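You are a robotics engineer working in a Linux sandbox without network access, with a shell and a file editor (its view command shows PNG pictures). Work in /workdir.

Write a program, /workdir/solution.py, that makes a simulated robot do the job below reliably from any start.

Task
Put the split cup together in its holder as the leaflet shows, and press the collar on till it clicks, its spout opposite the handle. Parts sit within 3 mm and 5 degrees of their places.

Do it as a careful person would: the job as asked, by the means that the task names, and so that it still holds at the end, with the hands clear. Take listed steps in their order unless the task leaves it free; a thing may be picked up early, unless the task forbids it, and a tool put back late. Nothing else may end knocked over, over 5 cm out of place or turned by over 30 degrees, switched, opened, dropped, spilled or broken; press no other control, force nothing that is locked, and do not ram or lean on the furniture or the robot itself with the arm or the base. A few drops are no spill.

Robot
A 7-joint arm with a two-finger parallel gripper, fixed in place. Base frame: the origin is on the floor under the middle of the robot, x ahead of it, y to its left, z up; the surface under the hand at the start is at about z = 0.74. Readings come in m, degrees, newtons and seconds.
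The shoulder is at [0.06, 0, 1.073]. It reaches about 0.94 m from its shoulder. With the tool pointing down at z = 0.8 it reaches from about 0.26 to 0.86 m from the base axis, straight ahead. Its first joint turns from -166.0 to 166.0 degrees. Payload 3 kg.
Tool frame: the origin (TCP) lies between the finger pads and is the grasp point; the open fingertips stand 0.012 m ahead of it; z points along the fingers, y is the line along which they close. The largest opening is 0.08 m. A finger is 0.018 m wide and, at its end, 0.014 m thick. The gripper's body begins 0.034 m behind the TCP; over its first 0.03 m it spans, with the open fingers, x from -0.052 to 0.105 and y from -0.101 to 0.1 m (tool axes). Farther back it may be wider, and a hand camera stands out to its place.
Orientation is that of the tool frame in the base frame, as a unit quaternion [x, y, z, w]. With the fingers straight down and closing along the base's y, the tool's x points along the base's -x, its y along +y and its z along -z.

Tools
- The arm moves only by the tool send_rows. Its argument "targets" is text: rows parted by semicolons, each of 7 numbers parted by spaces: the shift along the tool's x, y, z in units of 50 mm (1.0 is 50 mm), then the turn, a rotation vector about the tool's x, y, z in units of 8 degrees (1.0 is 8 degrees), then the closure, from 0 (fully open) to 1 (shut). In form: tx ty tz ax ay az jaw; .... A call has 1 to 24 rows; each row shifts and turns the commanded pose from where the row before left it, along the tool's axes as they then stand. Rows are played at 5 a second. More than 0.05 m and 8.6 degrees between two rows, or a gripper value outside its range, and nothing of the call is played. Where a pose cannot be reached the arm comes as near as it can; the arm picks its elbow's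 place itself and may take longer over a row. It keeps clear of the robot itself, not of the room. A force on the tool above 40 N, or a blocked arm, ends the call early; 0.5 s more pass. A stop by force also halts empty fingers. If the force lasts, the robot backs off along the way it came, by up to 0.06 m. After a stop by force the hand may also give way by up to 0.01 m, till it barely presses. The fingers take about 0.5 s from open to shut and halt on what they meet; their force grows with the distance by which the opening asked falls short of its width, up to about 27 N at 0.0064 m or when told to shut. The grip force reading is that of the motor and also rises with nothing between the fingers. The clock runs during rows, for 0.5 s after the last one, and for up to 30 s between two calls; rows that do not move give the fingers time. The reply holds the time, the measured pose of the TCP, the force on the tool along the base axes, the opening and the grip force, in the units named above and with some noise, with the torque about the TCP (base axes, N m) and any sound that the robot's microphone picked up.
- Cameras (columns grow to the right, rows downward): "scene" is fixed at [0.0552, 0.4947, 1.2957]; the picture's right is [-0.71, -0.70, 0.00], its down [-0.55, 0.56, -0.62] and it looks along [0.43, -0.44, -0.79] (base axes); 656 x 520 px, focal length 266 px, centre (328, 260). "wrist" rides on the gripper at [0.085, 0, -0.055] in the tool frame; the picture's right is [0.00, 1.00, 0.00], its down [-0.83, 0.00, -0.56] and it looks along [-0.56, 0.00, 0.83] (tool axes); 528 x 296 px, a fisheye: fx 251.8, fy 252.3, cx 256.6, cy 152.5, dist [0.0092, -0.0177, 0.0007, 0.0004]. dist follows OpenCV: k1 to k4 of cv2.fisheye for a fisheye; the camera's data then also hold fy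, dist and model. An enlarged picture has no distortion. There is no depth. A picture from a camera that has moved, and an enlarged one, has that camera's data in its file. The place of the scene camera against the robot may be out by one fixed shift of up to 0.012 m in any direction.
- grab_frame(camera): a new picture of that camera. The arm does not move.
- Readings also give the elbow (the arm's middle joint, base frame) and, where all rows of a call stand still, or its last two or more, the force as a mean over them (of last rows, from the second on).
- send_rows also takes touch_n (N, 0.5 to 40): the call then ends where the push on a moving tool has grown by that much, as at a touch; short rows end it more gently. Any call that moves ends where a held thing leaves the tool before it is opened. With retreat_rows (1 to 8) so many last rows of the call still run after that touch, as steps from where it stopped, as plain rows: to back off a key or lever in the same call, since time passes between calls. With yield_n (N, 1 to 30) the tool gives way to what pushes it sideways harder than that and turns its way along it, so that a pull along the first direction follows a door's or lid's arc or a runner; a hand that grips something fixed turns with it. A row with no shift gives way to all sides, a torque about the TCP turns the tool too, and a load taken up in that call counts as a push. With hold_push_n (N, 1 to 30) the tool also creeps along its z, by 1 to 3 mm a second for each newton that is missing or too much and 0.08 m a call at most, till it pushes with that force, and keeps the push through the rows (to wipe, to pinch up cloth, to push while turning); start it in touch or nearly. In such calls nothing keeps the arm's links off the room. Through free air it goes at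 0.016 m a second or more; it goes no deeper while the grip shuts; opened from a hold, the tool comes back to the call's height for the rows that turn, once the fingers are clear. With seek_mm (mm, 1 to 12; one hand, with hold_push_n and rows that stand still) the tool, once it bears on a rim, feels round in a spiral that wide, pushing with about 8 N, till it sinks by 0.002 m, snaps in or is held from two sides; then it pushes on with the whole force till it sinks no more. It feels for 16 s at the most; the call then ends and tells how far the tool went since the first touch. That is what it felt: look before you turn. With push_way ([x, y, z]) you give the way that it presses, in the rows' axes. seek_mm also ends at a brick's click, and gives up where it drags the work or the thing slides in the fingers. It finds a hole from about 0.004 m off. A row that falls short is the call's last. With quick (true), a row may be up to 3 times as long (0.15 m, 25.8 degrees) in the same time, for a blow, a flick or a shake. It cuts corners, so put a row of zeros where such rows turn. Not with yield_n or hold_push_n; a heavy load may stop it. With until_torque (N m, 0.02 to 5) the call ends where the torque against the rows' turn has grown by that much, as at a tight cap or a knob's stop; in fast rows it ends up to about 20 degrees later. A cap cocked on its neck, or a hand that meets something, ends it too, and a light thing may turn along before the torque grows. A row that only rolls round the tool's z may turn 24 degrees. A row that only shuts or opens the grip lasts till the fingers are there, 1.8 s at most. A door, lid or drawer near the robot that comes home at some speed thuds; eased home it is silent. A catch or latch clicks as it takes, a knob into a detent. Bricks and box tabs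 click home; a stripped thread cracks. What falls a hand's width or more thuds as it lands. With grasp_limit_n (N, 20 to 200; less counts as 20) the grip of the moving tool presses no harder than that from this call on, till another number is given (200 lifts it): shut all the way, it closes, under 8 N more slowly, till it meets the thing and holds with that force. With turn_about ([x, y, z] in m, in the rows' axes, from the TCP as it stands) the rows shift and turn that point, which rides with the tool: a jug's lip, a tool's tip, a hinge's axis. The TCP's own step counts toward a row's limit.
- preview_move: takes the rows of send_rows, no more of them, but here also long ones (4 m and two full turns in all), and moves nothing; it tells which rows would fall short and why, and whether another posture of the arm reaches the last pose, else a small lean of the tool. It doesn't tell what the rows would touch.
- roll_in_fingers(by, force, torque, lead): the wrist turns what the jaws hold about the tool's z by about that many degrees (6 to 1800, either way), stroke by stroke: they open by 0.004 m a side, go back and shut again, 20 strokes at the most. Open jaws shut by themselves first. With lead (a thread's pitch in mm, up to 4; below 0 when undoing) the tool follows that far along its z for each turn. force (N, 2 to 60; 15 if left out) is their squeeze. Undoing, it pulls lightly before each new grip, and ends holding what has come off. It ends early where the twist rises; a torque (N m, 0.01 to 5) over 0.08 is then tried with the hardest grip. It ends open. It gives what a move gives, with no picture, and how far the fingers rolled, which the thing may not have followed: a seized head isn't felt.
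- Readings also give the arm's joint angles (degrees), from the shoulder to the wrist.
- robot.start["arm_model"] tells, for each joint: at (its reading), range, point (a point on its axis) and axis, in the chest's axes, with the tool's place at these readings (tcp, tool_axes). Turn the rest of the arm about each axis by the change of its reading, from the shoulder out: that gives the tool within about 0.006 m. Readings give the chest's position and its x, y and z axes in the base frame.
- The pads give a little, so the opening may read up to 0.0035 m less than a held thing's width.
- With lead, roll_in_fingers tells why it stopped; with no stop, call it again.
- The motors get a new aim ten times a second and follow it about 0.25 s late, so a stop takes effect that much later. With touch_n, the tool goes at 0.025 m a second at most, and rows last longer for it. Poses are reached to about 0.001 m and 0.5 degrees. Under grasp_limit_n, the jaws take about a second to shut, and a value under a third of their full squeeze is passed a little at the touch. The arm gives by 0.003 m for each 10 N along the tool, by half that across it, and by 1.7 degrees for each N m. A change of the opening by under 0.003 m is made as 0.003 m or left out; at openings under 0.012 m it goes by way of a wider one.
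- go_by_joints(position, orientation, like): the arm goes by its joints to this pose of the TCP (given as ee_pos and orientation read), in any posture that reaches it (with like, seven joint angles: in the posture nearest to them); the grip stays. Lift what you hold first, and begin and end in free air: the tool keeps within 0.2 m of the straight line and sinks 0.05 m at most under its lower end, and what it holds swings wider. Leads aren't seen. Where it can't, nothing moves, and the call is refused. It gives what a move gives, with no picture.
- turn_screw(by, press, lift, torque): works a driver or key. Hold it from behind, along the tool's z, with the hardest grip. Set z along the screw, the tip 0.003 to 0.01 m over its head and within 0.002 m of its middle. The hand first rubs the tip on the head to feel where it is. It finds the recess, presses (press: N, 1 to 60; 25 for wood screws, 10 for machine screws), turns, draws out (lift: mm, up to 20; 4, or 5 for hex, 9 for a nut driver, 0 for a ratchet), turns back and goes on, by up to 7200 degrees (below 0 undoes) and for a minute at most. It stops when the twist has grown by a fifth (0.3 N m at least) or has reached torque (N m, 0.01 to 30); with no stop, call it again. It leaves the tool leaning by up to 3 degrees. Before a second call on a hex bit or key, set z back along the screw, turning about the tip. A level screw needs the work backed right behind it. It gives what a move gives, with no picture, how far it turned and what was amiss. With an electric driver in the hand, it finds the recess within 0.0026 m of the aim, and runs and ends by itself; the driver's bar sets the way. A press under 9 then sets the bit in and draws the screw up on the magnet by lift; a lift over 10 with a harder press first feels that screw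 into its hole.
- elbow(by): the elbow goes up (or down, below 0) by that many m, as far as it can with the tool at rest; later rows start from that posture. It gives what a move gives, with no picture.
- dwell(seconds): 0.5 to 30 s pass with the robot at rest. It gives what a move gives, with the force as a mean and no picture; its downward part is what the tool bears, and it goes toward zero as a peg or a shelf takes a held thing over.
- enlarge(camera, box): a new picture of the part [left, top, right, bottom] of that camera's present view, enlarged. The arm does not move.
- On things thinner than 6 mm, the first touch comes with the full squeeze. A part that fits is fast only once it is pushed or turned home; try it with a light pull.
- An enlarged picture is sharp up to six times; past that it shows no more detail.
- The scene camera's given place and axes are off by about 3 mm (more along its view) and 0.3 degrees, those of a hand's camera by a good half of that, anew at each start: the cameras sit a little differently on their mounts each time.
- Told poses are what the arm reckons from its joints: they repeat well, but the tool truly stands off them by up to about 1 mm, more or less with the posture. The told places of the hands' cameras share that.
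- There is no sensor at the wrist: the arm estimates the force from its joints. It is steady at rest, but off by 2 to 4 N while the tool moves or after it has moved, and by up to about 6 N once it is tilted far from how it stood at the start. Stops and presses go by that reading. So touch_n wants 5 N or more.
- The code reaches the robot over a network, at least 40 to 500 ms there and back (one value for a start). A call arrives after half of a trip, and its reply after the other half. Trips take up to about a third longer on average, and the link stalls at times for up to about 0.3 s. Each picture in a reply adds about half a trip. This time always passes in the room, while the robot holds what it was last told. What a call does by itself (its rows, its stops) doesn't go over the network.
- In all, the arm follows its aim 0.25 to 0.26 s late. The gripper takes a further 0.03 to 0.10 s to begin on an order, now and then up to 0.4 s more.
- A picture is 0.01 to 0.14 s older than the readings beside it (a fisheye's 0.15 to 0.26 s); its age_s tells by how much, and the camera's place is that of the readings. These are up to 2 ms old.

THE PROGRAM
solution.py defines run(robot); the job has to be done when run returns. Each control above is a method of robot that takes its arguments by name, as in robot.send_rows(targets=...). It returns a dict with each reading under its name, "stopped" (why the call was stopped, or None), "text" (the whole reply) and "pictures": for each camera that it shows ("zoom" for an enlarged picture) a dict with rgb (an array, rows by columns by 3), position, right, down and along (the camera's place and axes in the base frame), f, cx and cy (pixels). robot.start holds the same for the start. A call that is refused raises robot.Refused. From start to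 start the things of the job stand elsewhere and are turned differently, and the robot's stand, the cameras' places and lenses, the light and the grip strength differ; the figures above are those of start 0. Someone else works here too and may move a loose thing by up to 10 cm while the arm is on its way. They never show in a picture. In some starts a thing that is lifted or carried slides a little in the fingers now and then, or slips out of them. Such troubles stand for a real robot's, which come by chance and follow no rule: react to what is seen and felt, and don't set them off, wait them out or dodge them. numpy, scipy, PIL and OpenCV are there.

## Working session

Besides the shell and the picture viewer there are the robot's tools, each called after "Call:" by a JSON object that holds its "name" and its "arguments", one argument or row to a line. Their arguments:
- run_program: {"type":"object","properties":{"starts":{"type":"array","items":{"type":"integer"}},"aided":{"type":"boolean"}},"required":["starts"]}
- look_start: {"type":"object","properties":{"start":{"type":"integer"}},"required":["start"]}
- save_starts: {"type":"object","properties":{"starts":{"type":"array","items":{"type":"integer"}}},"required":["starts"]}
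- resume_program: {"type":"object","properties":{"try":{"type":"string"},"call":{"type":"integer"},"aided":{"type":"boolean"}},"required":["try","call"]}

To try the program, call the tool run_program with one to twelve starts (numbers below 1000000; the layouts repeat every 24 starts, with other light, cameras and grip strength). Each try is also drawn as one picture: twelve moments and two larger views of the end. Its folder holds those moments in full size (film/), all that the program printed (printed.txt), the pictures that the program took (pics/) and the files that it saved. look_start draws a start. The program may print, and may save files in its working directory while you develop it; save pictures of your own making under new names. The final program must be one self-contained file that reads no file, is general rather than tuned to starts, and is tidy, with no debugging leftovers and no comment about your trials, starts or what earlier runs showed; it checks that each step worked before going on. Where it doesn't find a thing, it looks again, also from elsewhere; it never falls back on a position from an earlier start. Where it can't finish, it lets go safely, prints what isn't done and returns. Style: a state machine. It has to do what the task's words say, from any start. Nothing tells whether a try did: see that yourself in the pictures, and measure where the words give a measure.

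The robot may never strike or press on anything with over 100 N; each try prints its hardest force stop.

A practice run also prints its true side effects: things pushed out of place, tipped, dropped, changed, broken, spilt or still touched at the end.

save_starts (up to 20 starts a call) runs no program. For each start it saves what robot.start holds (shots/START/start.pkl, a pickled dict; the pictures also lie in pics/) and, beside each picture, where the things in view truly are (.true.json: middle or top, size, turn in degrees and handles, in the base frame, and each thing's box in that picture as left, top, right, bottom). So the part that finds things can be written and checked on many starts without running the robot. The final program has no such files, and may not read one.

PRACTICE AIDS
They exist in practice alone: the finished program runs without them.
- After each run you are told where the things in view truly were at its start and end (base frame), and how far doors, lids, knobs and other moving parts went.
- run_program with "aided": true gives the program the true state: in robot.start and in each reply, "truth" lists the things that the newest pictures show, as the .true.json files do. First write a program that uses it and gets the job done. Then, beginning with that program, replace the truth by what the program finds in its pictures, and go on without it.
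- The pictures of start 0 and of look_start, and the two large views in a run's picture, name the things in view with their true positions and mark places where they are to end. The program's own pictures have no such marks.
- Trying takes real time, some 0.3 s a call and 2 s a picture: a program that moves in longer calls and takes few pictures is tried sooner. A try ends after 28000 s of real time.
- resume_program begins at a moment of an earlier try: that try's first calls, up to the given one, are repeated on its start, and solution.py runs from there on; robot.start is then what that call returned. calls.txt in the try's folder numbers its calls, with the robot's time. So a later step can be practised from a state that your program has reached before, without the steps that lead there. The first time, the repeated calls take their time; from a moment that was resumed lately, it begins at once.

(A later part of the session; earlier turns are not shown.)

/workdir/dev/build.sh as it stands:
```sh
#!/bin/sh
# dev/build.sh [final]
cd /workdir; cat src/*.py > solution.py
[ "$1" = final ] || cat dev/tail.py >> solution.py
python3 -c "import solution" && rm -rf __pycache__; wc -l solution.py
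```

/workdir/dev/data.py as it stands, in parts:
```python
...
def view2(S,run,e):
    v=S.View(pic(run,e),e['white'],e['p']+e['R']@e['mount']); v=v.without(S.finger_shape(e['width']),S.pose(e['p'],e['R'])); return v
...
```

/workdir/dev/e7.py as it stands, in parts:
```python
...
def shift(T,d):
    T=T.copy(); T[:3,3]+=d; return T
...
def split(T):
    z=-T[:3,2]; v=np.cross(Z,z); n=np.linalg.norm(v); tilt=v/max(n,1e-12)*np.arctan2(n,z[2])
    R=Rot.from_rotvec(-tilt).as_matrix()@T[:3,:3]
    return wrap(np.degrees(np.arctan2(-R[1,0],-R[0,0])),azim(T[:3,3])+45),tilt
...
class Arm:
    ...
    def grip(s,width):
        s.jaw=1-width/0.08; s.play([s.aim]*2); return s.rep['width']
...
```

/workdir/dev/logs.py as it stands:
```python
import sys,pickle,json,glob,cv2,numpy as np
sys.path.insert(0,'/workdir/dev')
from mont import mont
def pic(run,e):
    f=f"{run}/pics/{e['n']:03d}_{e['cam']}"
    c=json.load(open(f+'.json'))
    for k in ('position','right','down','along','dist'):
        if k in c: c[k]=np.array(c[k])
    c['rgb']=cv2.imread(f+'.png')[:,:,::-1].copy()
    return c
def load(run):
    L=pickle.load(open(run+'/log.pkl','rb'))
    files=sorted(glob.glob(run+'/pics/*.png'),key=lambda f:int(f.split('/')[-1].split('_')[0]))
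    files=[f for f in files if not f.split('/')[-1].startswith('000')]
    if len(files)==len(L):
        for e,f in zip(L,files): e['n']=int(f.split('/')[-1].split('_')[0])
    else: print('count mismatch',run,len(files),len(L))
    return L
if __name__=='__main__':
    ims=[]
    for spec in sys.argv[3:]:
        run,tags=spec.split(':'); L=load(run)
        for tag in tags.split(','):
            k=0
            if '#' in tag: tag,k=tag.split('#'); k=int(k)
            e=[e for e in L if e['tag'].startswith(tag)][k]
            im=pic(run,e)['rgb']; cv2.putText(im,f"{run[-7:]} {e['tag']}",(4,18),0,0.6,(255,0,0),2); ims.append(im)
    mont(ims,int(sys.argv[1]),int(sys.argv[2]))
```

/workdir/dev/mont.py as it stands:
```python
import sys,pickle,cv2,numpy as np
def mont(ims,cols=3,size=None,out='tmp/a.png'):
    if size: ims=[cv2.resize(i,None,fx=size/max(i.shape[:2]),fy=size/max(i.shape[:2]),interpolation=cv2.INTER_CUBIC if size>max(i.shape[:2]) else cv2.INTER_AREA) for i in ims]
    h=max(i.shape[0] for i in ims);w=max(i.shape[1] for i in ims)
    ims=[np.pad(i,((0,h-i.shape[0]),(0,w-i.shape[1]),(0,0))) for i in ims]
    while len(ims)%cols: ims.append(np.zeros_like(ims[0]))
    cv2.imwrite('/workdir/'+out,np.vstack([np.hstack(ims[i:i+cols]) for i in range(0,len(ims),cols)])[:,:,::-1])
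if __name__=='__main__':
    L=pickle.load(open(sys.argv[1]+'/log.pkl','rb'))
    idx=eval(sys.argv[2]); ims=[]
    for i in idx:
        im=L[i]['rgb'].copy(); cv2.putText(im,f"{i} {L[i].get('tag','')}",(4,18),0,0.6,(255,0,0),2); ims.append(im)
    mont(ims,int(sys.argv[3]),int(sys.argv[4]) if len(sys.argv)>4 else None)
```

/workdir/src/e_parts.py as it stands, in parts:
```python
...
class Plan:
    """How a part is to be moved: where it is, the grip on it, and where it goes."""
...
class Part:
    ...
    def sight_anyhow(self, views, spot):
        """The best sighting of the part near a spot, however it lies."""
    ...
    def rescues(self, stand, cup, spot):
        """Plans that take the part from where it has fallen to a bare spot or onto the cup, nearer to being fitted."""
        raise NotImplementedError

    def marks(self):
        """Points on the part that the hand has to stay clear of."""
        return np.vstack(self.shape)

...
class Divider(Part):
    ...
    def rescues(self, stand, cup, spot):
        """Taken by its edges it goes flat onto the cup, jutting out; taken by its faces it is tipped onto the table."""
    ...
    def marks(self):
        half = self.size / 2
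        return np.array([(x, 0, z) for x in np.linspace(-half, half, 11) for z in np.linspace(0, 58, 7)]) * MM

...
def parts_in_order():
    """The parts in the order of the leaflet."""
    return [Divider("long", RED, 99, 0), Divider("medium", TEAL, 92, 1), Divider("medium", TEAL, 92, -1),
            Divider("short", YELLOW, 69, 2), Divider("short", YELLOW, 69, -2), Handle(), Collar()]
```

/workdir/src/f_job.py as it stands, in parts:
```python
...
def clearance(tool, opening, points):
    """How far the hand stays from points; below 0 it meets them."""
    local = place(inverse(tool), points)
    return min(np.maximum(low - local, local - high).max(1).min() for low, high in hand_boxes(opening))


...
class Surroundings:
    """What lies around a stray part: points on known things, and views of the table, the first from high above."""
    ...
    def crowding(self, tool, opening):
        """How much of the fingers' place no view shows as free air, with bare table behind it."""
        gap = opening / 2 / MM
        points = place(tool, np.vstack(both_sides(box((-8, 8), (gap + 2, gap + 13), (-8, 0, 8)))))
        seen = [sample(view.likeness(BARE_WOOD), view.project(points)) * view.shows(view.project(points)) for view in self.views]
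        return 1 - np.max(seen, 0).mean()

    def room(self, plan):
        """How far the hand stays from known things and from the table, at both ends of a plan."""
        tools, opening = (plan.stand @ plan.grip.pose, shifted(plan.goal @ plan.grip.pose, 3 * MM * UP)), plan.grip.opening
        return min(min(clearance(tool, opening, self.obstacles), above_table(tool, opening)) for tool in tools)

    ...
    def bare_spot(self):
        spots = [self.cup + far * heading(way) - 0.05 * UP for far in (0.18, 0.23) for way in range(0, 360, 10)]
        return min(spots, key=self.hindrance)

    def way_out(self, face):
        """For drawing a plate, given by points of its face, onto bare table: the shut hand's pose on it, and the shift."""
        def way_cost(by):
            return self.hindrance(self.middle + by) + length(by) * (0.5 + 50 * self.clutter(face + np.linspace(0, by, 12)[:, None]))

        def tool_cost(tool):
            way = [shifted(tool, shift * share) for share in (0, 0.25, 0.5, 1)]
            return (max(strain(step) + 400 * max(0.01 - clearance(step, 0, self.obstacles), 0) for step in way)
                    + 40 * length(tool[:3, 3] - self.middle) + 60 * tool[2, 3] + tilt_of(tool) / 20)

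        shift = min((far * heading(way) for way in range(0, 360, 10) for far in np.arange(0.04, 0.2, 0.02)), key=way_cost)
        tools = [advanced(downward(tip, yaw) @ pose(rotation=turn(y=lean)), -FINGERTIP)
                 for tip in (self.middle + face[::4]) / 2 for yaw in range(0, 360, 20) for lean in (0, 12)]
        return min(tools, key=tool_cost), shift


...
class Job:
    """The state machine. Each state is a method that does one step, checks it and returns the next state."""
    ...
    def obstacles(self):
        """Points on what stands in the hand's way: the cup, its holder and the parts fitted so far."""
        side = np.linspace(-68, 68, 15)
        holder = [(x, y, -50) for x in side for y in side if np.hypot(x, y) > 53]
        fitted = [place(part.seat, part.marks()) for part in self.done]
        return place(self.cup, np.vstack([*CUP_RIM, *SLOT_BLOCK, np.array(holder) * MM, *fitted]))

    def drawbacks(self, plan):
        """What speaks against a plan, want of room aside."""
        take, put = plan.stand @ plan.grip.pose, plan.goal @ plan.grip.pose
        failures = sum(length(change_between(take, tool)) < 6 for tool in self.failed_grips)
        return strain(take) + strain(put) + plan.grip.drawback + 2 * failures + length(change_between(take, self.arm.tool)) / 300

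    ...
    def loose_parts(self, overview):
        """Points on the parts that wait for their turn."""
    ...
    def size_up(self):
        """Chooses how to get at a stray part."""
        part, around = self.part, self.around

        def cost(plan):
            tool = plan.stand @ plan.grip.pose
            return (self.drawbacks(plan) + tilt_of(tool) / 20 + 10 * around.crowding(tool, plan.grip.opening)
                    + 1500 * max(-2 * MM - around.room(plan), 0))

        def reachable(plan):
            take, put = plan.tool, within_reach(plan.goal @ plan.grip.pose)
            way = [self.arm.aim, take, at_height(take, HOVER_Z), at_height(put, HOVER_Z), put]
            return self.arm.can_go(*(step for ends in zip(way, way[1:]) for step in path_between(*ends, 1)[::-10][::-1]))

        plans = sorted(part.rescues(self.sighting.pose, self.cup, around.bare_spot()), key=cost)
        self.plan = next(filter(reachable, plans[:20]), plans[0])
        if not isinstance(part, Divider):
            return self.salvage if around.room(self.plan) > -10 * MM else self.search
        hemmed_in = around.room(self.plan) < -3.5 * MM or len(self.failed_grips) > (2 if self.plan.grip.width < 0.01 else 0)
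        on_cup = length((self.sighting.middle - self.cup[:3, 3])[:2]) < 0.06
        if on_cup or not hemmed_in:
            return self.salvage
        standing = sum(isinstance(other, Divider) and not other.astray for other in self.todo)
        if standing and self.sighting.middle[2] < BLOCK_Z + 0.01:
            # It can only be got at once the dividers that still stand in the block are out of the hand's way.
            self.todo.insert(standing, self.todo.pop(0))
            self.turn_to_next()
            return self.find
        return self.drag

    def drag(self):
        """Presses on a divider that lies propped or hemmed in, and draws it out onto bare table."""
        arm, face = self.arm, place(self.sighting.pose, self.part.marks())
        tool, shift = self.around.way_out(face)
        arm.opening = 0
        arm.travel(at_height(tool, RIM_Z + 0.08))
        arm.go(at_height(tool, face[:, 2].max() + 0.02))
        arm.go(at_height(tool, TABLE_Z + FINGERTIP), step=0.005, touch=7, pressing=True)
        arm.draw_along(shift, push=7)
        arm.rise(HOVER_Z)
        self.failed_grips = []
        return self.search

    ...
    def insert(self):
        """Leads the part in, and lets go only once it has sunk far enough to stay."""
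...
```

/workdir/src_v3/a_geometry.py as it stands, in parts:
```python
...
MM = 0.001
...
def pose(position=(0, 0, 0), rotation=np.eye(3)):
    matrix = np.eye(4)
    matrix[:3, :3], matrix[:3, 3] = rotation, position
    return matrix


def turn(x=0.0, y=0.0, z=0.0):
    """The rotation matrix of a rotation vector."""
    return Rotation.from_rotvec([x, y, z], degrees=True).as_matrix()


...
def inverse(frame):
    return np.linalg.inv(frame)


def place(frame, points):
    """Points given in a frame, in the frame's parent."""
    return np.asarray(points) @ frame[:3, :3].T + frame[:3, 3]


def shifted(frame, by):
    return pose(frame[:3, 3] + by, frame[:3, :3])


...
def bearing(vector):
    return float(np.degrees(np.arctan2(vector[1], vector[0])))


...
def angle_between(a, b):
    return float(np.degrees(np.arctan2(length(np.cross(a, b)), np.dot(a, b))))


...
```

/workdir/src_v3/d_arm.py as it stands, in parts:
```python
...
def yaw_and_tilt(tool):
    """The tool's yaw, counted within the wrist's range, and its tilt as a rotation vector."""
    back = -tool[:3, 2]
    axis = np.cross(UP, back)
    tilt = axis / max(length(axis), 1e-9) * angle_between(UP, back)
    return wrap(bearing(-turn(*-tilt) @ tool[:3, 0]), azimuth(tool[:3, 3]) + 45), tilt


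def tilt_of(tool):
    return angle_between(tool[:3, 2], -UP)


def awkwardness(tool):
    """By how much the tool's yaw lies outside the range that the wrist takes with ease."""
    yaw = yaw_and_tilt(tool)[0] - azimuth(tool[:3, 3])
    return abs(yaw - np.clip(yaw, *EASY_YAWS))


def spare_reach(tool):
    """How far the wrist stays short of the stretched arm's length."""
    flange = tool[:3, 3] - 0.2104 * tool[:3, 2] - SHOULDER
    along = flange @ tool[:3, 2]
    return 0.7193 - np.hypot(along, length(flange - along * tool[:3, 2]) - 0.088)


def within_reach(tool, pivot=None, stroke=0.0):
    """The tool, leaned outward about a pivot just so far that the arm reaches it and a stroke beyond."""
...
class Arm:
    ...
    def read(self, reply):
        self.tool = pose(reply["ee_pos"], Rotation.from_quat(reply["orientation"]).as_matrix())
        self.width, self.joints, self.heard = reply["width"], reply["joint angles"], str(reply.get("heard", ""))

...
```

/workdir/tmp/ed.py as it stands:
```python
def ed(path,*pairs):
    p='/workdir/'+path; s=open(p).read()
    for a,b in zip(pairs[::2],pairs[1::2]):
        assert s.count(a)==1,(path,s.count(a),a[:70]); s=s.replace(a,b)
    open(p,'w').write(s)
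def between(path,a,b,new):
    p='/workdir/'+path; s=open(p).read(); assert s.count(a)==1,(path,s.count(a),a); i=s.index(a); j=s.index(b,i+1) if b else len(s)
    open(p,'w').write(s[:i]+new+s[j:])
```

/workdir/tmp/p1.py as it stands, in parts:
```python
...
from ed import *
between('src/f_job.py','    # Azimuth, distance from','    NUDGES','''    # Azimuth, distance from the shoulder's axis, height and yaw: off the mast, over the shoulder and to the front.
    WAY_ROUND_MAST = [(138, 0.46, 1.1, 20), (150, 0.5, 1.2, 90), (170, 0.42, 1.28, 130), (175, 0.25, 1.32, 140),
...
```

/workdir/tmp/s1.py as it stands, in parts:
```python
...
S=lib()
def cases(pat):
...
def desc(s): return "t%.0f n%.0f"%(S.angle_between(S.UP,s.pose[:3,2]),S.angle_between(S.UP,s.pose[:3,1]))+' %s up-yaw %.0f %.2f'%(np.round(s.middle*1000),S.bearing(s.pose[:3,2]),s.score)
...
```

```bash
cd /workdir; sed -n '/#217/,$p' runs/048_start154/out.txt | grep "plan\|touch" | cut -c1-100 | head -30; cat > tmp/s5.py <<'E'
import sys; sys.path.insert(0,'tmp')
from s1 import *
def job(cup,e,k=5):
    j=S.Job.__new__(S.Job); P=S.parts_in_order(); j.todo=P[k:]; j.done=P[:k]; j.cup=cup; j.failed_grips=[]
    t=S.pose(e['p'],e['R']); j.arm=type('A',(),dict(tool=t,aim=t,can_go=lambda *a:True)); return j
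if __name__=='__main__':
  for run,es,sp,part in [c for i,c in enumerate(cases(sys.argv[1])) if i in eval(sys.argv[2])]:
    L=load(run); ov=[e for e in L if e['n']<es[0]['n'] and e['cam']=='wrist'][-1]
    V=[view2(S,run,e) for e in es]; O=view2(S,run,ov); j=job(es[0]['cup'],es[-1])
    t=time.time(); j.sighting=part.sight_anyhow(V,sp); t1=time.time(); lp=j.loose_parts(O); t2=time.time()
    print(run,desc(j.sighting),[np.round(p.mean(0)*1000).tolist() for p in lp])
    j.around=S.Surroundings(np.vstack([j.obstacles(),*lp]),[O,*V],j.sighting,j.cup); r=j.size_up(); p=j.plan; t3=time.time()
    print('  ',r.__name__,np.round(p.grip.pose[:3,3]*1000),p.grip.width,'tilt',round(S.tilt_of(p.tool)),round(S.tilt_of(p.goal@p.grip.pose)),'room',round(j.around.room(p)*1000,1),'crowd',round(j.around.crowding(p.tool,p.grip.opening),2),np.round(p.goal[:3,3]*1000),'up',round(S.angle_between(S.UP,p.goal[:3,2])),t3-t2)
E
python3 tmp/s5.py 048_start154 "[0,1,3,4]"; grep -l "left the tool" runs/0[23]*/out.txt runs/04[0128]*/out.txt | while read f; do grep -q "OFF DROP" $f || { echo -n "$f "; grep -B3 "left the tool" $f | grep "^[a-z]" | tail -1 | tr '\n' ' '; grep "left the tool" $f | sed 's/.*in row/row/; s/:.*one//' | tr '\n' ' '; tail -2 $f | head -1 | cut -c1-8; }; done; echo; for b in $(ls runs | cut -c1-3 | sort -u); do n=$(ls -d runs/${b}_* | wc -l); m=$(grep -l "OFF DROP" runs/${b}_*/out.txt 2>/dev/null | wc -l); echo -n "$b:$n/$m "; done
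```

```text
   plan [0.0, 0.0, 22.0] w 0.0455 tilt 22.0 goal [342.0, 580.0, 742.0]
   touch [-0.8, -1.9, -24.4] [0.0, 0.1, 1.5]
   plan [0.0, 6.0, 25.0] w 0.0455 tilt 23.0 goal [342.0, 580.0, 742.0]
   touch [-0.2, -0.5, -17.9] [-0.8, 0.3, 0.3]
   plan [0.0, 6.0, 25.0] w 0.0455 tilt 21.0 goal [342.0, 580.0, 742.0]
   touch [-0.6, -0.6, -17.5] [0.2, 1.1, 0.9]
   plan [0.0, 0.0, 22.0] w 0.0455 tilt 2.0 goal [353.0, 596.0, 748.0]
   touch [-0.0, -0.9, -21.7] [-0.7, 0.2, 1.5]
   plan [0.0, 7.0, 22.0] w 0.0455 tilt 2.0 goal [353.0, 596.0, 748.0]
   touch [-0.6, -0.2, -14.6] [0.0, 0.4, 0.0]
   plan [0.0, 0.0, 22.0] w 0.0455 tilt 1.0 goal [353.0, 596.0, 748.0]
   touch [-0.2, 0.9, -20.8] [-0.6, 1.1, 0.7]
   plan [0.0, 0.0, 22.0] w 0.0455 tilt 22.0 goal [342.0, 580.0, 742.0]
   touch [-1.0, -1.2, -25.0] [-0.8, -0.5, 2.2]
   plan [0.0, 7.0, 22.0] w 0.0455 tilt 1.0 goal [353.0, 596.0, 748.0]
   touch [-0.6, 1.0, -14.1] [-1.0, -0.2, 2.2]
   plan [15.0, 6.0, 16.0] w 0.0317 tilt 21.0 goal [331.0, 590.0, 748.0]
   touch [-0.1, -0.0, -30.3] [-0.9, -1.0, 0.1]
   plan [15.0, 6.0, 16.0] w 0.0317 tilt 21.0 goal [331.0, 590.0, 748.0]
   touch [-0.9, -1.1, -27.8] [-0.5, -1.2, -0.2]
   plan [18.0, 0.0, 16.0] w 0.0317 tilt 1.0 goal [358.0, 574.0, 748.0]
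   plan [18.0, 7.0, 16.0] w 0.0317 tilt 2.0 goal [358.0, 574.0, 748.0]
   touch [-0.0, 1.1, -16.1] [-0.5, 0.2, 1.3]
   plan [0.0, 6.0, 25.0] w 0.0455 tilt 22.0 goal [342.0, 580.0, 742.0]
   touch [-0.6, -0.4, -17.9] [0.1, 0.8, 1.7]
runs/048_start154 t90 n1 [351. 707. 748.] up-yaw 179 0.80 [[433.0, 710.0, 750.0]]
   salvage [ 0.  6. 19.] 0.0455 tilt 23 10 room -1.2 crowd 0.0 [336. 569. 754.] up 102 2.958098888397217
runs/048_start154 t91 n1 [343. 583. 748.] up-yaw 60 0.92 [[433.0, 710.0, 750.0]]
   salvage [18.  7. 16.] 0.0317 tilt 1 0 room 2.2 crowd 0.0 [358. 574. 748.] up 90 2.7982141971588135
runs/048_start154 t89 n2 [372. 653. 748.] up-yaw -37 0.86 [[433.0, 710.0, 750.0]]
   salvage [ 0.  0. 22.] 0.0455 tilt 22 55 room -9.0 crowd 0.25 [342. 580. 742.] up 12 2.8842458724975586
runs/048_start154 t91 n2 [372. 653. 748.] up-yaw -37 0.83 [[432.0, 710.0, 750.0]]
   salvage [ 0.  6. 25.] 0.0455 tilt 23 55 room -7.6 crowd 0.21 [342. 580. 742.] up 12 2.8002400398254395
runs/024_start36/out.txt align handle #148 t233 row 3 [0.3073, 0.5523, 0.8802] [-0.5, 0.7, 2.0] Done: th
runs/026_start111/out.txt insert long divider #30 t46 row 9 [0.6303, 0.4122, 0.8383] [0.4, 0.7, 1.8] Done: th
runs/026_start115/out.txt insert medium divider #54 t82 row 8 [0.5367, 0.3872, 0.8283] [-2.1, 0.6, 1.1] Done: th
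runs/036_start124/out.txt align medium divider #71 t125 row 16 [0.1334, 0.6869, 0.8829] [-1.5, -2.8, 1.9] Not done
runs/036_start131/out.txt lift collar #171 t289 row 4 [0.646, 0.3168, 0.8684] [0.1, 0.3, 1.2] Done: th
runs/037_start139/out.txt align medium divider #74 t141 row 14 [0.4686, 0.4386, 0.8825] [0.0, -0.7, 0.6] Not done
runs/037_start141/out.txt insert medium divider #78 t114 row 4 [0.4791, 0.3976, 0.861] [-1.2, -0.8, 1.6] Done: th
runs/042_start13/out.txt align medium divider #73 t106 row 8 [0.2068, 0.7204, 0.8828] [-0.9, -0.3, 1.0] Not done
runs/048_start147/out.txt align long divider #26 t42 row 24 [0.5603, 0.4107, 0.8836] [-1.1, 1.6, 1.1] Not done
runs/048_start148/out.txt align medium divider #53 t92 row 16 [0.1363, 0.6871, 0.8829] [0.0, 0.0, 0.5] Done: th
runs/048_start150/out.txt lift collar #171 t294 row 4 [0.7564, 0.2806, 0.8679] [0.3, -0.5, -0.7] Done: th
runs/048_start154/out.txt set_down handle #215 t480 row 9 [0.3647, 0.6767, 0.8631] [-0.2, -1.0, -0.3] row 13 [0.3315, 0.5883, 0.859] [-1.4, 0.7, -0.4] Not done

002:1/0 004:1/0 005:1/0 006:1/0 007:1/0 008:1/0 009:1/0 010:1/0 011:3/0 012:6/0 013:1/0 014:8/0 015:7/0 016:1/0 017:8/0 019:2/0 020:2/0 021:1/0 022:2/0 023:8/0 024:12/0 025:12/0 026:12/0 031:8/0 032:2/0 033:3/0 034:10/10 035:12/11 036:12/0 037:12/0 038:3/0 039:8/8 040:10/10 041:1/1 042:10/9 043:4/4 044:10/10 045:3/3 046:8/8 047:6/6 048:12/0 
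```

```bash
cd /workdir; python3 dev/logs.py 2 600 "runs/048_start147:search long#1,search long#2,search long#3" "runs/044_start10:search#1"; grep -a "OFF DROP" runs/044_start10/out.txt
```

```text
   OFF DROP long divider 22 24
```

View /workdir/tmp/a.png

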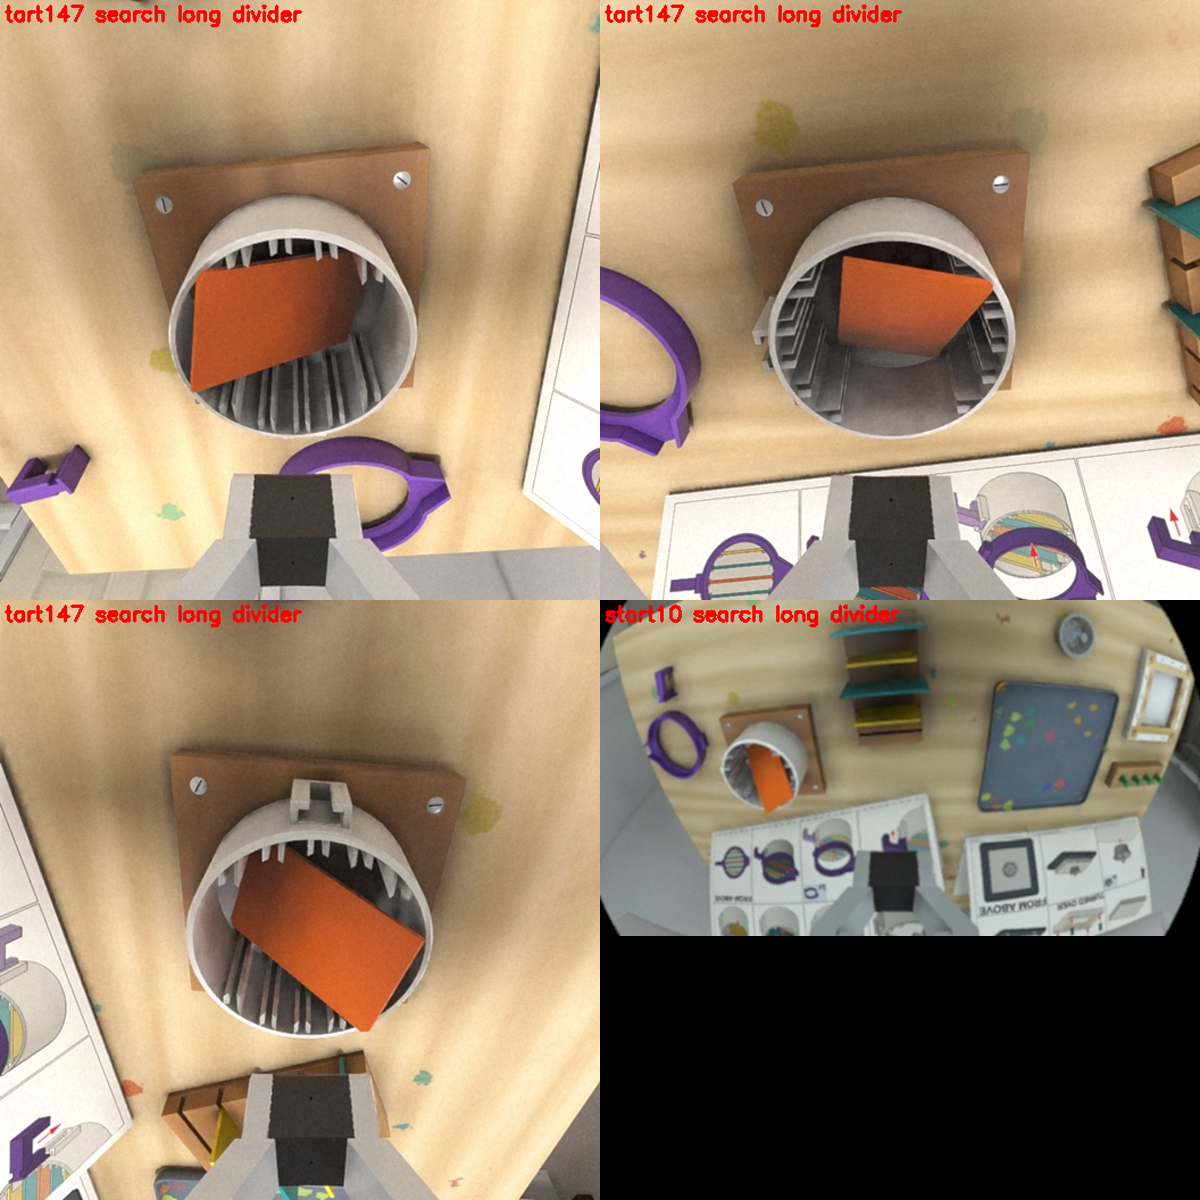

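```bash
cd /workdir; sed -n '/^find collar/,$p' runs/048_start145/out.txt | cut -c1-130 | sed 's/ Q \[.*//' | head -64
```

```text
find collar #161 t250
   sight t0 n90 [383.0, 769.0, 751.0] -177.0 0.89
approach collar #163 t255
   sight t0 n90 [383.0, 771.0, 752.0] -176.0 0.97
   grip [-10.0, 54.0, 25.0] -170.0 lean 0.0
grasp collar #165 t259
pinch collar #167 t266
   hold [-0.4, -0.1, 0.4, 0.0, -0.2, 0.0] w 0.0034 sup 0.96 ov 11.4
lift collar #169 t267
   hold [-0.5, 0.7, 0.4, 0.1, 0.0, 0.1] w 0.0034 sup 0.99 ov 11.4
align collar #172 t271
   hold [-0.5, 0.7, 0.4, 0.0, -0.2, 0.1] w 0.0034 sup 0.94 ov 11.4
insert collar #176 t278
   mouth [-0.3, -1.2, 3.2]  [13.1, -1.9, -0.2]
   mouth [0.0, -1.3, 2.8]  [13.0, -2.3, 0.4]
   mouth [-0.4, -1.1, 3.0]  [13.4, -2.1, -0.2]
   mouth [-0.5, -1.0, 3.1]  [13.0, -2.5, -0.1]
   mouth [0.4, -1.4, 2.2]  [13.2, -2.1, -0.2]
   mouth [-0.5, -0.1, -5.2]  [12.6, -2.2, -0.1]
inspect collar #189 t296
   cup [204.9, 787.0] -1.28 mount [-1.9, 0.2, -0.8]
find collar #192 t299
search collar #192 t299
   sight t6 n84 [200.0, 782.0, 817.0] -9.0 0.83
size_up collar #200 t315
   plan [42.0, -36.0, 25.0] w 0.003 tilt 6.0 goal [299.0, 630.0, 740.0]
salvage collar #201 t315
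set_down collar #206 t344
search collar #213 t358
   sight t0 n90 [296.0, 632.0, 752.0] -3.0 0.9
approach collar #222 t376
   sight t0 n90 [296.0, 632.0, 752.0] -3.0 0.96
   grip [-10.0, -54.0, 25.0] 170.0 lean 0.0
grasp collar #224 t394
pinch collar #226 t400
   hold [-0.2, 0.0, 0.7, -0.0, -0.3, -0.0] w 0.0034 sup 0.85 ov 11.7
lift collar #228 t402
   hold [0.2, -0.0, -3.3, 0.3, -0.3, -0.1] w 0.0034 sup 0.97 ov 7.4
put_back collar #231 t405
find collar #237 t417
search collar #237 t417
   sight t0 n90 [296.0, 631.0, 752.0] -3.0 0.92
approach collar #246 t434
   sight t0 n90 [296.0, 631.0, 752.0] -3.0 0.95
   grip [-10.0, -54.0, 25.0] 170.0 lean 0.0
grasp collar #248 t451
pinch collar #250 t458
   hold [-0.1, 0.0, 0.8, -0.0, -0.2, -0.0] w 0.0034 sup 0.85 ov 11.8
lift collar #252 t459
   hold [-0.1, -0.1, 0.3, -0.3, 0.1, -0.1] w 0.0034 sup 0.94 ov 11.6
align collar #255 t462
   hold [0.1, -0.1, 0.3, -0.5, -0.0, -0.3] w 0.0034 sup 0.89 ov 11.8
insert collar #258 t465
   mouth [-0.1, -0.1, 2.7]  [0.1, 0.0, 0.2]
   mouth [-0.0, 0.5, -6.0]  [0.2, -0.1, 0.3]
inspect collar #264 t476
   cup [204.9, 787.0] -1.28 mount [-1.9, 0.2, -0.8]
press collar #267 t478
   touch [-0.2, 0.0, -9.3] [0.1, -0.2, 1.7]
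   HEARD snap [-2.4, -12.2, 23.7]
inspect collar #276 t494
   cup [204.9, 787.0] -1.28 mount [-1.9, 0.2, -0.8]
finish  #278 t498
Done: the dividers and the handle are in their seats, and the collar has clicked.
```

```bash
cd /workdir; python3 - <<'E'
import glob,re,numpy as np
for f in sorted(glob.glob('runs/02[4-9]*/out.txt')+glob.glob('runs/03*/out.txt')+glob.glob('runs/04*/out.txt')):
    st='';out=[];n={}
    L=open(f).read().splitlines()
    for i,l in enumerate(L):
        if l[:1].isalpha(): st=l
        if st.startswith('insert') and 'mouth' in l and 'mouth' not in L[i+1]:
            r=eval(re.findall(r'\[.*?\]',l)[1]); t=np.hypot(*r[:2])
            if t>4 and not 'divider' in st:
                nx=[x.split()[0] for x in L[i+1:i+8] if x[:1].isalpha()][:2]
                out.append((st.split()[1],round(t,1),nx))
    if out: print(f[5:-8],int(f.split('start')[1][:-8])%24,out)
E
```

```text
024_start25 1 [('handle', np.float64(5.1), ['inspect', 'push_home'])]
026_start121 1 [('handle', np.float64(5.2), ['inspect', 'push_home']), ('collar', np.float64(12.5), ['inspect', 'press'])]
042_start1 1 [('handle', np.float64(4.8), ['inspect', 'push_home'])]
045_start1 1 [('handle', np.float64(5.2), ['inspect', 'push_home']), ('collar', np.float64(13.1), ['inspect', 'press'])]
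046_start1 1 [('collar', np.float64(12.7), ['inspect', 'press'])]
048_start145 1 [('handle', np.float64(4.0), ['inspect', 'push_home']), ('collar', np.float64(12.8), ['inspect', 'find'])]
```

```bash
cd /workdir; cat > tmp/s7.py <<'E'
import sys; sys.path.insert(0,'tmp')
from s5 import *
L=load('runs/048_start145'); e=[e for e in L if e['tag'].startswith('find collar')][0]
j=job(e['cup'],e,6); stand=S.pose((.3875,.771,.74),S.turn(z=-176)); ob=j.obstacles(); R=[]
for g in j.part.grips:
    p=S.Plan(stand,g,j.cup@j.part.seat); take,put=stand@g.pose,p.goal@g.pose
    cl=S.clearance(p.tool,g.opening,ob)
    R.append((j.drawbacks(p)+400*max(.012-cl,0),S.bearing(g.pose[:3,3]),S.awkwardness(take),S.awkwardness(put),S.spare_reach(take)*1e3,S.spare_reach(put)*1e3,cl*1e3,S.tilt_of(S.within_reach(take)),S.tilt_of(S.within_reach(put))))
for r in sorted(R)[:16]: print(np.round(r,1))
E
python3 tmp/s7.py; grep -A12 "^approach collar" runs/024_start25/out.txt | grep "grip\|mouth\|hold"
```

```text
[  7.   90.    0.    0.   11.6 -48.6  32.2   0.   16.3]
[  7.1  90.    0.    0.   11.6 -48.6  29.1   0.   16.3]
[  7.1  80.    0.    0.   15.4 -49.2  20.7   0.   16.5]
[  7.1  80.    0.    0.   15.4 -49.2  31.3   0.   16.5]
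[  7.2 100.    0.    0.    6.3 -46.3  40.4   0.   15.5]
[  7.3 100.    0.    0.    6.3 -46.3  23.4   0.   15.5]
[  7.5 110.    0.    0.   -0.4 -42.6  31.9   1.5  14.2]
[  7.6 110.    0.    0.   -0.4 -42.6  14.9   1.5  14.2]
[  7.6  70.    0.    3.1  17.6 -48.3  29.9   0.   16.2]
[  7.8 120.    0.    0.   -8.2 -37.5  20.7   3.7  12.5]
[  8.1 130.    0.    0.  -16.9 -31.2  18.7   6.5  10.5]
[  8.2 130.    0.    0.  -16.9 -31.2  18.7   6.5  10.5]
[  8.2  70.    0.    0.   17.6 -48.3   8.9   0.   16.2]
[  8.3 140.    0.    0.  -26.2 -23.7  26.8   9.5   8.3]
[  8.4 140.    0.    0.  -26.2 -23.7  26.8   9.5   8.3]
[  8.6 120.    0.    0.   -8.2 -37.5  10.3   3.7  12.5]
   grip [0.0, -55.0, 24.0] -0.0 lean 0.1
   hold [0.3, -0.0, -0.3, -0.0, 0.0, 0.0] w 0.0029 sup 0.83 ov 11.4
   hold [0.1, -0.5, 0.0, -0.0, -0.5, -0.0] w 0.0029 sup 0.93 ov 11.7
   hold [-0.1, -0.6, -0.0, -0.3, -0.3, 0.3] w 0.0029 sup 0.87 ov 11.9
   mouth [-0.3, 0.3, 2.4]  [0.1, -0.2, -0.1]
   mouth [0.0, -0.3, 2.3]  [0.3, 0.3, -0.1]
   mouth [0.3, 0.8, -6.0]  [-0.0, -0.0, -0.2]
```

```bash
cd /workdir; python3 - <<'E'
import sys; sys.path.insert(0,'tmp')
from ed import *
ed('src/f_job.py','''        plans = sorted(part.rescues(self.sighting.pose, self.cup, around.bare_spot()), key=cost)
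        self.plan = next(filter(reachable, plans[:20]), plans[0])
        if not isinstance(part, Divider):
            return self.salvage if around.room(self.plan) > -10 * MM else self.search
''','''        plans = part.rescues(self.sighting.pose, self.cup, around.bare_spot())
        plans = sorted((plan for plan in plans if tilt_of(plan.stand @ plan.grip.pose) < 70), key=cost)
        if not plans:
            return self.search
        self.plan = next(filter(reachable, plans[:20]), plans[0])
''','''Presses on a divider that lies propped''','''Presses on a part that lies propped''',
'''"""For drawing a plate, given by points of its face, onto bare table: the shut hand's pose on it, and the shift."""''',
'''"""For drawing a part, given by points on it, onto bare table: the shut hand's pose on it, and the shift."""''')
E
dev/build.sh; grep -n "" runs/048_start154/calls.txt | sed -n '216,224p' | cut -c1-120
```

```text
1603 solution.py
216:216 482.3 s send_rows
217:217 485.7 s send_rows
218:218 487.1 s send_rows
219:219 492.9 s send_rows
220:220 494.1 s send_rows
221:221 494.6 s enlarge
222:222 499.3 s send_rows
223:223 499.8 s grab_frame
224:224 504.5 s send_rows
```

Call:
{"name": "resume_program", "arguments": {
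  "try": "048_start154",
  "call": 223
}}

```text
start 154: the program ran to its end; ended at 543 s after 22 calls; force stops 0; side effects: none; picture: runs/049_start154/film.png
truly, at the start (base frame, m): short divider middle [0.092, 0.677, 0.775], turned 3.0 degrees; medium divider middle [0.096, 0.581, 0.775], turned 3.0 degrees; long divider middle [0.09, 0.708, 0.775], turned 3.0 degrees; medium divider middle [0.093, 0.645, 0.775], turned 3.0 degrees; short divider middle [0.095, 0.613, 0.775], turned 3.0 degrees; slide-in handle middle [0.405, 0.606, 0.756], turned -99.0 degrees; spout collar middle [0.437, 0.707, 0.752], turned 180.0 degrees
truly, at the end (base frame, m): short divider middle [0.255, 0.704, 0.779], turned -180.0 degrees; medium divider middle [0.255, 0.721, 0.779], turned -180.0 degrees; long divider middle [0.255, 0.738, 0.779], turned -180.0 degrees; medium divider middle [0.254, 0.755, 0.779], turned -179.0 degrees; short divider middle [0.254, 0.771, 0.779], turned -180.0 degrees; slide-in handle middle [0.372, 0.652, 0.748], turned 52.0 degrees; spout collar middle [0.437, 0.709, 0.752], turned 178.0 degrees
Not done: long divider, medium divider, medium divider, short divider, short divider, handle, collar END t542 calls 22
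```

```bash
cd /workdir; cat runs/049_start154/out.txt | cut -c1-150 | head -30; ls runs/049_start154/pics | head -40
```

```text
get_ready long divider #0 t0
survey long divider #0 t0
survey long divider #6 t507
survey long divider #9 t513
survey long divider #15 t525
survey long divider #18 t532
survey long divider #22 t542
give_up long divider #22 t542
Not done: long divider, medium divider, medium divider, short divider, short divider, handle, collar
END t542 calls 22
264_wrist.json
264_wrist.png
268_wrist.json
268_wrist.png
270_wrist.json
270_wrist.png
271_wrist.json
271_wrist.png
274_wrist.json
274_wrist.png
277_wrist.json
277_wrist.png
279_wrist.json
279_wrist.png
280_wrist.json
280_wrist.png
284_wrist.json
284_wrist.png
288_wrist.json
288_wrist.png
```

```bash
cd /workdir; cat > dev/resume.sh <<'E'
#!/bin/sh
# dev/resume.sh RUN CALL: builds a solution that takes up RUN's knowledge of cup and camera
cd /workdir; dev/build.sh
python3 - "$1" "$2" >> solution.py <<'P'
import sys; sys.path.insert(0,'dev')
from logs import load
e=[e for e in load('runs/'+sys.argv[1]) if e['n']<=int(sys.argv[2])][-1]
print(f"""
def _ready(self):
    self.cup=np.array({e['cup'].tolist()}); self.arm.mount=np.array({e['mount'].tolist()}); self.arm.white=np.array({e['white'].tolist()})
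    for p in self.todo: p.astray=p.name=={e['tag'].split(' ',1)[1]!r}
    return self.inspect
Job.get_ready=_ready""")
P
E
chmod +x dev/resume.sh; dev/resume.sh 048_start154 223; tail -6 solution.py | cut -c1-150
```

```text
1603 solution.py

def _ready(self):
    self.cup=np.array([[0.999947838809462, -0.010213699637547003, 0.0, 0.254313173851825], [0.010213699637547003, 0.999947838809462, 0.0, 0.7380938893
    for p in self.todo: p.astray=p.name=='handle'
    return self.inspect
Job.get_ready=_ready
```

Call:
{"name": "resume_program", "arguments": {
  "try": "048_start154",
  "call": 223
}}

```text
start 154: the program ran to its end; ended at 828 s after 132 calls; force stops 1, the hardest at 40 N; side effects: none; picture: runs/050_start154/film.png
truly, at the start (base frame, m): short divider middle [0.092, 0.677, 0.775], turned 3.0 degrees; medium divider middle [0.096, 0.581, 0.775], turned 3.0 degrees; long divider middle [0.09, 0.708, 0.775], turned 3.0 degrees; medium divider middle [0.093, 0.645, 0.775], turned 3.0 degrees; short divider middle [0.095, 0.613, 0.775], turned 3.0 degrees; slide-in handle middle [0.405, 0.606, 0.756], turned -99.0 degrees; spout collar middle [0.437, 0.707, 0.752], turned 180.0 degrees
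truly, at the end (base frame, m): short divider middle [0.255, 0.704, 0.779], turned -180.0 degrees; medium divider middle [0.255, 0.721, 0.779], turned -179.0 degrees; long divider middle [0.255, 0.738, 0.779], turned -179.0 degrees; medium divider middle [0.255, 0.755, 0.779], turned -179.0 degrees; short divider middle [0.255, 0.771, 0.779], turned -180.0 degrees; slide-in handle middle [0.332, 0.739, 0.782], turned 1.0 degrees; spout collar middle [0.251, 0.737, 0.812], turned 0.0 degrees; split cup body middle [0.259, 0.738, 0.777], turned 1.0 degrees; split cup leaflet middle [0.226, 0.955, 0.873], turned 12.0 degrees; slotted block middle [0.093, 0.645, 0.751], turned 3.0 degrees
Done: the dividers and the handle are in their seats, and the collar has clicked. END t828 calls 132
```

```bash
cd /workdir; cut -c1-130 runs/050_start154/out.txt | sed 's/ Q \[.*//' | grep -v "mouth\|hold" | head -40; grep -h "STOP.*force\|STOP.*40 N" runs/0[234]*/out.txt | cut -c1-200 | tail -12
```

```text
inspect long divider #0 t0
   cup [254.4, 738.2] 0.56 mount [0.2, -2.1, 1.0]
find handle #2 t505
search handle #2 t505
   sight t90 n1 [372.0, 653.0, 748.0] 53.0 0.93
size_up handle #10 t526
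   plan [0.0, 6.0, 25.0] w 0.0455 tilt 22.0 goal [341.0, 581.0, 742.0]
drag handle #11 t526
   touch [2.2, 1.7, -16.3] [-0.2, 1.1, 2.5]
   STOP stopped in row 10: the force on the tool passed its limit at 40 N (the readings are from after the stop); the commanded po
search handle #17 t552
   sight t88 n3 [368.0, 637.0, 748.0] 53.0 0.94
size_up handle #26 t574
   plan [0.0, 6.0, 25.0] w 0.0455 tilt 21.0 goal [341.0, 581.0, 742.0]
drag handle #27 t574
   touch [-0.0, 0.6, -16.4] [-0.6, 1.1, 2.2]
   OFF [0.2, -1.8, 4.3, 0.2, 0.1, 0.0] [62.3, 35.6, 0.8, 100.9, -0.6, 43.6, 63.4]
search handle #33 t602
   sight t90 n1 [361.0, 599.0, 748.0] 53.0 0.96
size_up handle #42 t623
   plan [0.0, 6.0, 25.0] w 0.0455 tilt 22.0 goal [341.0, 581.0, 742.0]
salvage handle #43 t623
   touch [0.0, -0.0, -5.6] [0.1, -0.1, 0.9]
set_down handle #49 t648
search handle #56 t666
   sight t0 n90 [342.0, 581.0, 756.0] 120.0 0.95
approach handle #66 t691
   sight t0 n90 [342.0, 580.0, 757.0] 120.0 0.98
   grip [1.0, 0.0, 20.0] -0.0 lean 0.0
grasp handle #68 t698
pinch handle #70 t706
lift handle #72 t707
align handle #75 t712
insert handle #78 t717
inspect handle #86 t734
   cup [254.8, 737.8] 0.56 mount [0.2, -2.1, 1.0]
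find collar #90 t743
   sight t0 n90 [437.0, 710.0, 751.0] 178.0 0.85
approach collar #92 t748
   sight t0 n90 [437.0, 709.0, 752.0] 178.0 0.96
   STOP stopped in row 1: the force on the tool passed its limit at 40 N (the readings are from after the stop); the commanded pose is now the measured one [0.3247, 0.6351, 0.764] [0.8, -0.3, 1.8]
   STOP stopped in row 1: the force on the tool passed its limit at 40 N (the readings are from after the stop); the commanded pose is now the measured one [0.2018, 0.6386, 0.7527] [0.6, -0.7, -1.6]
   STOP stopped in row 1: the force on the tool passed its limit at 40 N (the readings are from after the stop); the commanded pose is now the measured one [0.2615, 0.6254, 0.7527] [0.4, 0.5, -0.3]
   STOP stopped in row 1: the force on the tool passed its limit at 40 N (the readings are from after the stop); the commanded pose is now the measured one [0.2623, 0.6253, 0.7527] [1.0, 0.0, -2.1]
   STOP stopped in row 1: the force on the tool passed its limit at 40 N (the readings are from after the stop); the commanded pose is now the measured one [0.2069, 0.5696, 0.7522] [0.8, -1.6, 3.6]
   STOP stopped in row 1: the force on the tool passed its limit at 40 N (the readings are from after the stop); the commanded pose is now the measured one [0.1785, 0.5269, 0.7545] [1.8, -2.3, 6.6]
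   STOP stopped in row 21: the force on the tool passed its limit at 40 N (the readings are from after the stop); the commanded pose is now the measured one [0.1797, 0.4955, 0.752] [-0.4, -0.4, 1.3]
   STOP stopped in row 1: the force on the tool passed its limit at 40 N (the readings are from after the stop); the commanded pose is now the measured one [0.2432, 0.6547, 0.8329] [-2.2, 6.8, 12.7]
   STOP stopped in row 21: the force on the tool passed its limit at 40 N (the readings are from after the stop); the commanded pose is now the measured one [0.2568, 0.6084, 0.7525] [1.0, -2.1, 0.5]
   STOP stopped in row 1: the force on the tool passed its limit at 40 N (the readings are from after the stop); the commanded pose is now the measured one [0.4225, 0.206, 0.7547] [0.4, 0.5, 2.9]
   STOP stopped in row 16: the force on the tool passed its limit at 42 N (the readings are from after the stop); the commanded pose is now the measured one [0.26, 0.6674, 0.8076] [-0.2, 2.4, 2.0]
```

```bash
cd /workdir; grep "STOP" runs/050_start154/out.txt | cut -c130-260; python3 - <<'E'
import sys; sys.path.insert(0,'tmp')
from s5 import *
for run,es,sp,part in list(cases('050_start154'))[:2]:
    L=load(run); ov=[e for e in L if e['n']<es[0]['n'] and e['cam']=='wrist'][-1]
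    V=[view2(S,run,e) for e in es]; O=view2(S,run,ov); j=job(es[0]['cup'],es[-1])
    j.sighting=part.sight_anyhow(V,sp); lp=j.loose_parts(O)
    A=S.Surroundings(np.vstack([j.obstacles(),*lp]),[O,*V],j.sighting,j.cup)
    tool,sh=A.way_out(S.place(j.sighting.pose,part.marks()))
    print(desc(j.sighting),np.round(tool[:3,3]*1000),S.yaw_and_tilt(tool),np.round(sh*1000),[round(S.clearance(S.shifted(tool,sh*k),0,A.obstacles)*1000) for k in(0,.25,.5,1)])
E
grep -l "STOP.*40 N" runs/04[3-8]*/out.txt
```

```text
ose is now the measured one [0.3572, 0.6323, 0.7696] [-0.1, 0.9, 3.2]
count mismatch runs/050_start154 32 31
count mismatch runs/050_start154 32 31
runs/043_start0/out.txtTraceback (most recent call last):
  File "<stdin>", line 5, in <module>
  File "/workdir/dev/data.py", line 41, in view2
    v=S.View(pic(run,e),e['white'],e['p']+e['R']@e['mount']); v=v.without(S.finger_shape(e['width']),S.pose(e['p'],e['R'])); return v
             ~~~^^^^^^^
  File "/workdir/dev/logs.py", line 6, in pic
    c=json.load(open(f+'.json'))
                ~~~~^^^^^^^^^^^
FileNotFoundError: [Errno 2] No such file or directory: 'runs/050_start154/pics/006_zoom.json'
```

```bash
cd /workdir; sed -i 's/    if len(files)==len(L):/    if len(files)==len(L)+1: files=files[1:]\n    if len(files)==len(L):/' dev/logs.py; python3 - <<'E'
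import sys; sys.path.insert(0,'tmp')
from s5 import *
for run,es,sp,part in list(cases('050_start154'))[:2]:
    L=load(run); ov=[e for e in L if e['n']<es[0]['n'] and e['cam']=='wrist'][-1]
    V=[view2(S,run,e) for e in es]; O=view2(S,run,ov); j=job(es[0]['cup'],es[-1])
    j.sighting=part.sight_anyhow(V,sp); lp=j.loose_parts(O)
    A=S.Surroundings(np.vstack([j.obstacles(),*lp]),[O,*V],j.sighting,j.cup)
    tool,sh=A.way_out(S.place(j.sighting.pose,part.marks()))
    print(desc(j.sighting),np.round(tool[:3,3]*1000),S.yaw_and_tilt(tool),np.round(sh*1000),[round(S.clearance(S.shifted(tool,sh*k),0,A.obstacles)*1000) for k in(0,.25,.5,1)],np.round(S.place(S.inverse(j.sighting.pose),S.place(tool,[0,0,.012]))*1000))
E
```

```text
t90 n1 [372. 653. 748.] up-yaw -37 0.86 [361. 648. 756.] (0.0, array([ 0., 12., -0.])) [-10. -59.   0.] [9, 13, 13, 13] [-11.  -4.   8.]
t88 n3 [368. 637. 748.] up-yaw -37 0.94 [367. 631. 757.] (0.0, array([ 0., -0.,  0.])) [ -7. -39.   0.] [14, 15, 15, 24] [-6. -3. 19.]
```

```bash
cd /workdir; awk 'length>120{print FILENAME":"FNR": "$0}' src/*.py; dev/build.sh final; python3 -m pyflakes solution.py 2>&1 | head; python3 - <<'E'
import re,ast
s=open('/workdir/solution.py').read(); t=ast.parse(s)
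names=set()
for n in ast.walk(t):
    if isinstance(n,(ast.FunctionDef,ast.ClassDef)): names.add(n.name)
    if isinstance(n,ast.Name) and isinstance(n.ctx,ast.Store): names.add(n.id)
    if isinstance(n,ast.Attribute) and isinstance(n.ctx,ast.Store): names.add(n.attr)
print([n for n in names if len(re.findall(r'\b'+n+r'\b',s))<2])
E
```

```text
src/c_find.py:162:     return Sighting(rest, frame, (support + np.mean([agreement(view, rest.shape, colour, frame) for view in views])) / 2)
src/d_arm.py:137:                 position=self.tool[:3, 3].tolist(), orientation=Rotation.from_matrix(self.tool[:3, :3]).as_quat().tolist(),
src/e_parts.py:81:             found = [refined([view], self.colour, rest, guess) for rough in (max(found, key=merit), min(found, key=distance))
src/e_parts.py:95:             return max(sightings, key=lambda one: sum(refined([view], self.colour, anyhow, one.pose).score for view in views))
src/e_parts.py:153:                 grip = Grip(middle @ pose(rotation=turn(x=-90)) @ downward((x * MM, 0, 10.5 * MM), yaw), 58 * MM, 70 * MM,
src/e_parts.py:158:                 tip = pose(rotation=turn(y=edge)) @ pose(np.array([along * (span - 12), 0, reach - 13]) * MM, turn(y=lean))
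src/e_parts.py:202:         aims = [(turn(x=roll + by), abs(roll) / 18) for roll in (0, 90, -90) for by in (0, 12, -12)] + [(stand[:3, :3], 10)]
src/e_parts.py:203:         for (point, across, width), swing, yaw, back in itertools.product(sides, np.arange(16) * 22.5, (0, 180), (0, 7)):
src/f_job.py:51:         seen = [sample(view.likeness(BARE_WOOD), view.project(points)) * view.shows(view.project(points)) for view in self.views]
src/f_job.py:56:         tools, opening = (plan.stand @ plan.grip.pose, shifted(plan.goal @ plan.grip.pose, 3 * MM * UP)), plan.grip.opening
src/f_job.py:64:                 + 10 * max(0.115 - np.hypot(*(tall - spot).T[:2]).min(), 0) + 5 * max(0.4 - length((spot - SHOULDER)[:2]), 0))
src/f_job.py:73:             return self.hindrance(self.middle + by) + length(by) * (0.5 + 50 * self.clutter(face + np.linspace(0, by, 12)[:, None]))
src/f_job.py:80:         shift = min((far * heading(way) for way in range(0, 360, 10) for far in np.arange(0.04, 0.2, 0.02)), key=way_cost)
src/f_job.py:210:             turned, support = fit_slot(view if bare else view.without(HANDLE_SHAPE, self.cup @ Handle.seat), self.cup, 5)
src/f_job.py:262:         return strain(take) + strain(put) + plan.grip.drawback + 2 * failures + length(change_between(take, self.arm.tool)) / 300
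src/f_job.py:271:         return min((Plan(spun(stand, yaw), grip, self.cup @ part.seat) for grip in grips for yaw in part.alike), key=cost)
src/f_job.py:441:             return self.arm.can_go(*(step for ends in zip(way, way[1:]) for step in path_between(*ends, 1)[::-10][::-1]))
src/f_job.py:448:         hemmed_in = around.room(self.plan) < -3.5 * MM or len(self.failed_grips) > (2 if self.plan.grip.width < 0.01 else 0)
1542 solution.py
python3.13: No module named pyflakes
['rotation_vector']
```

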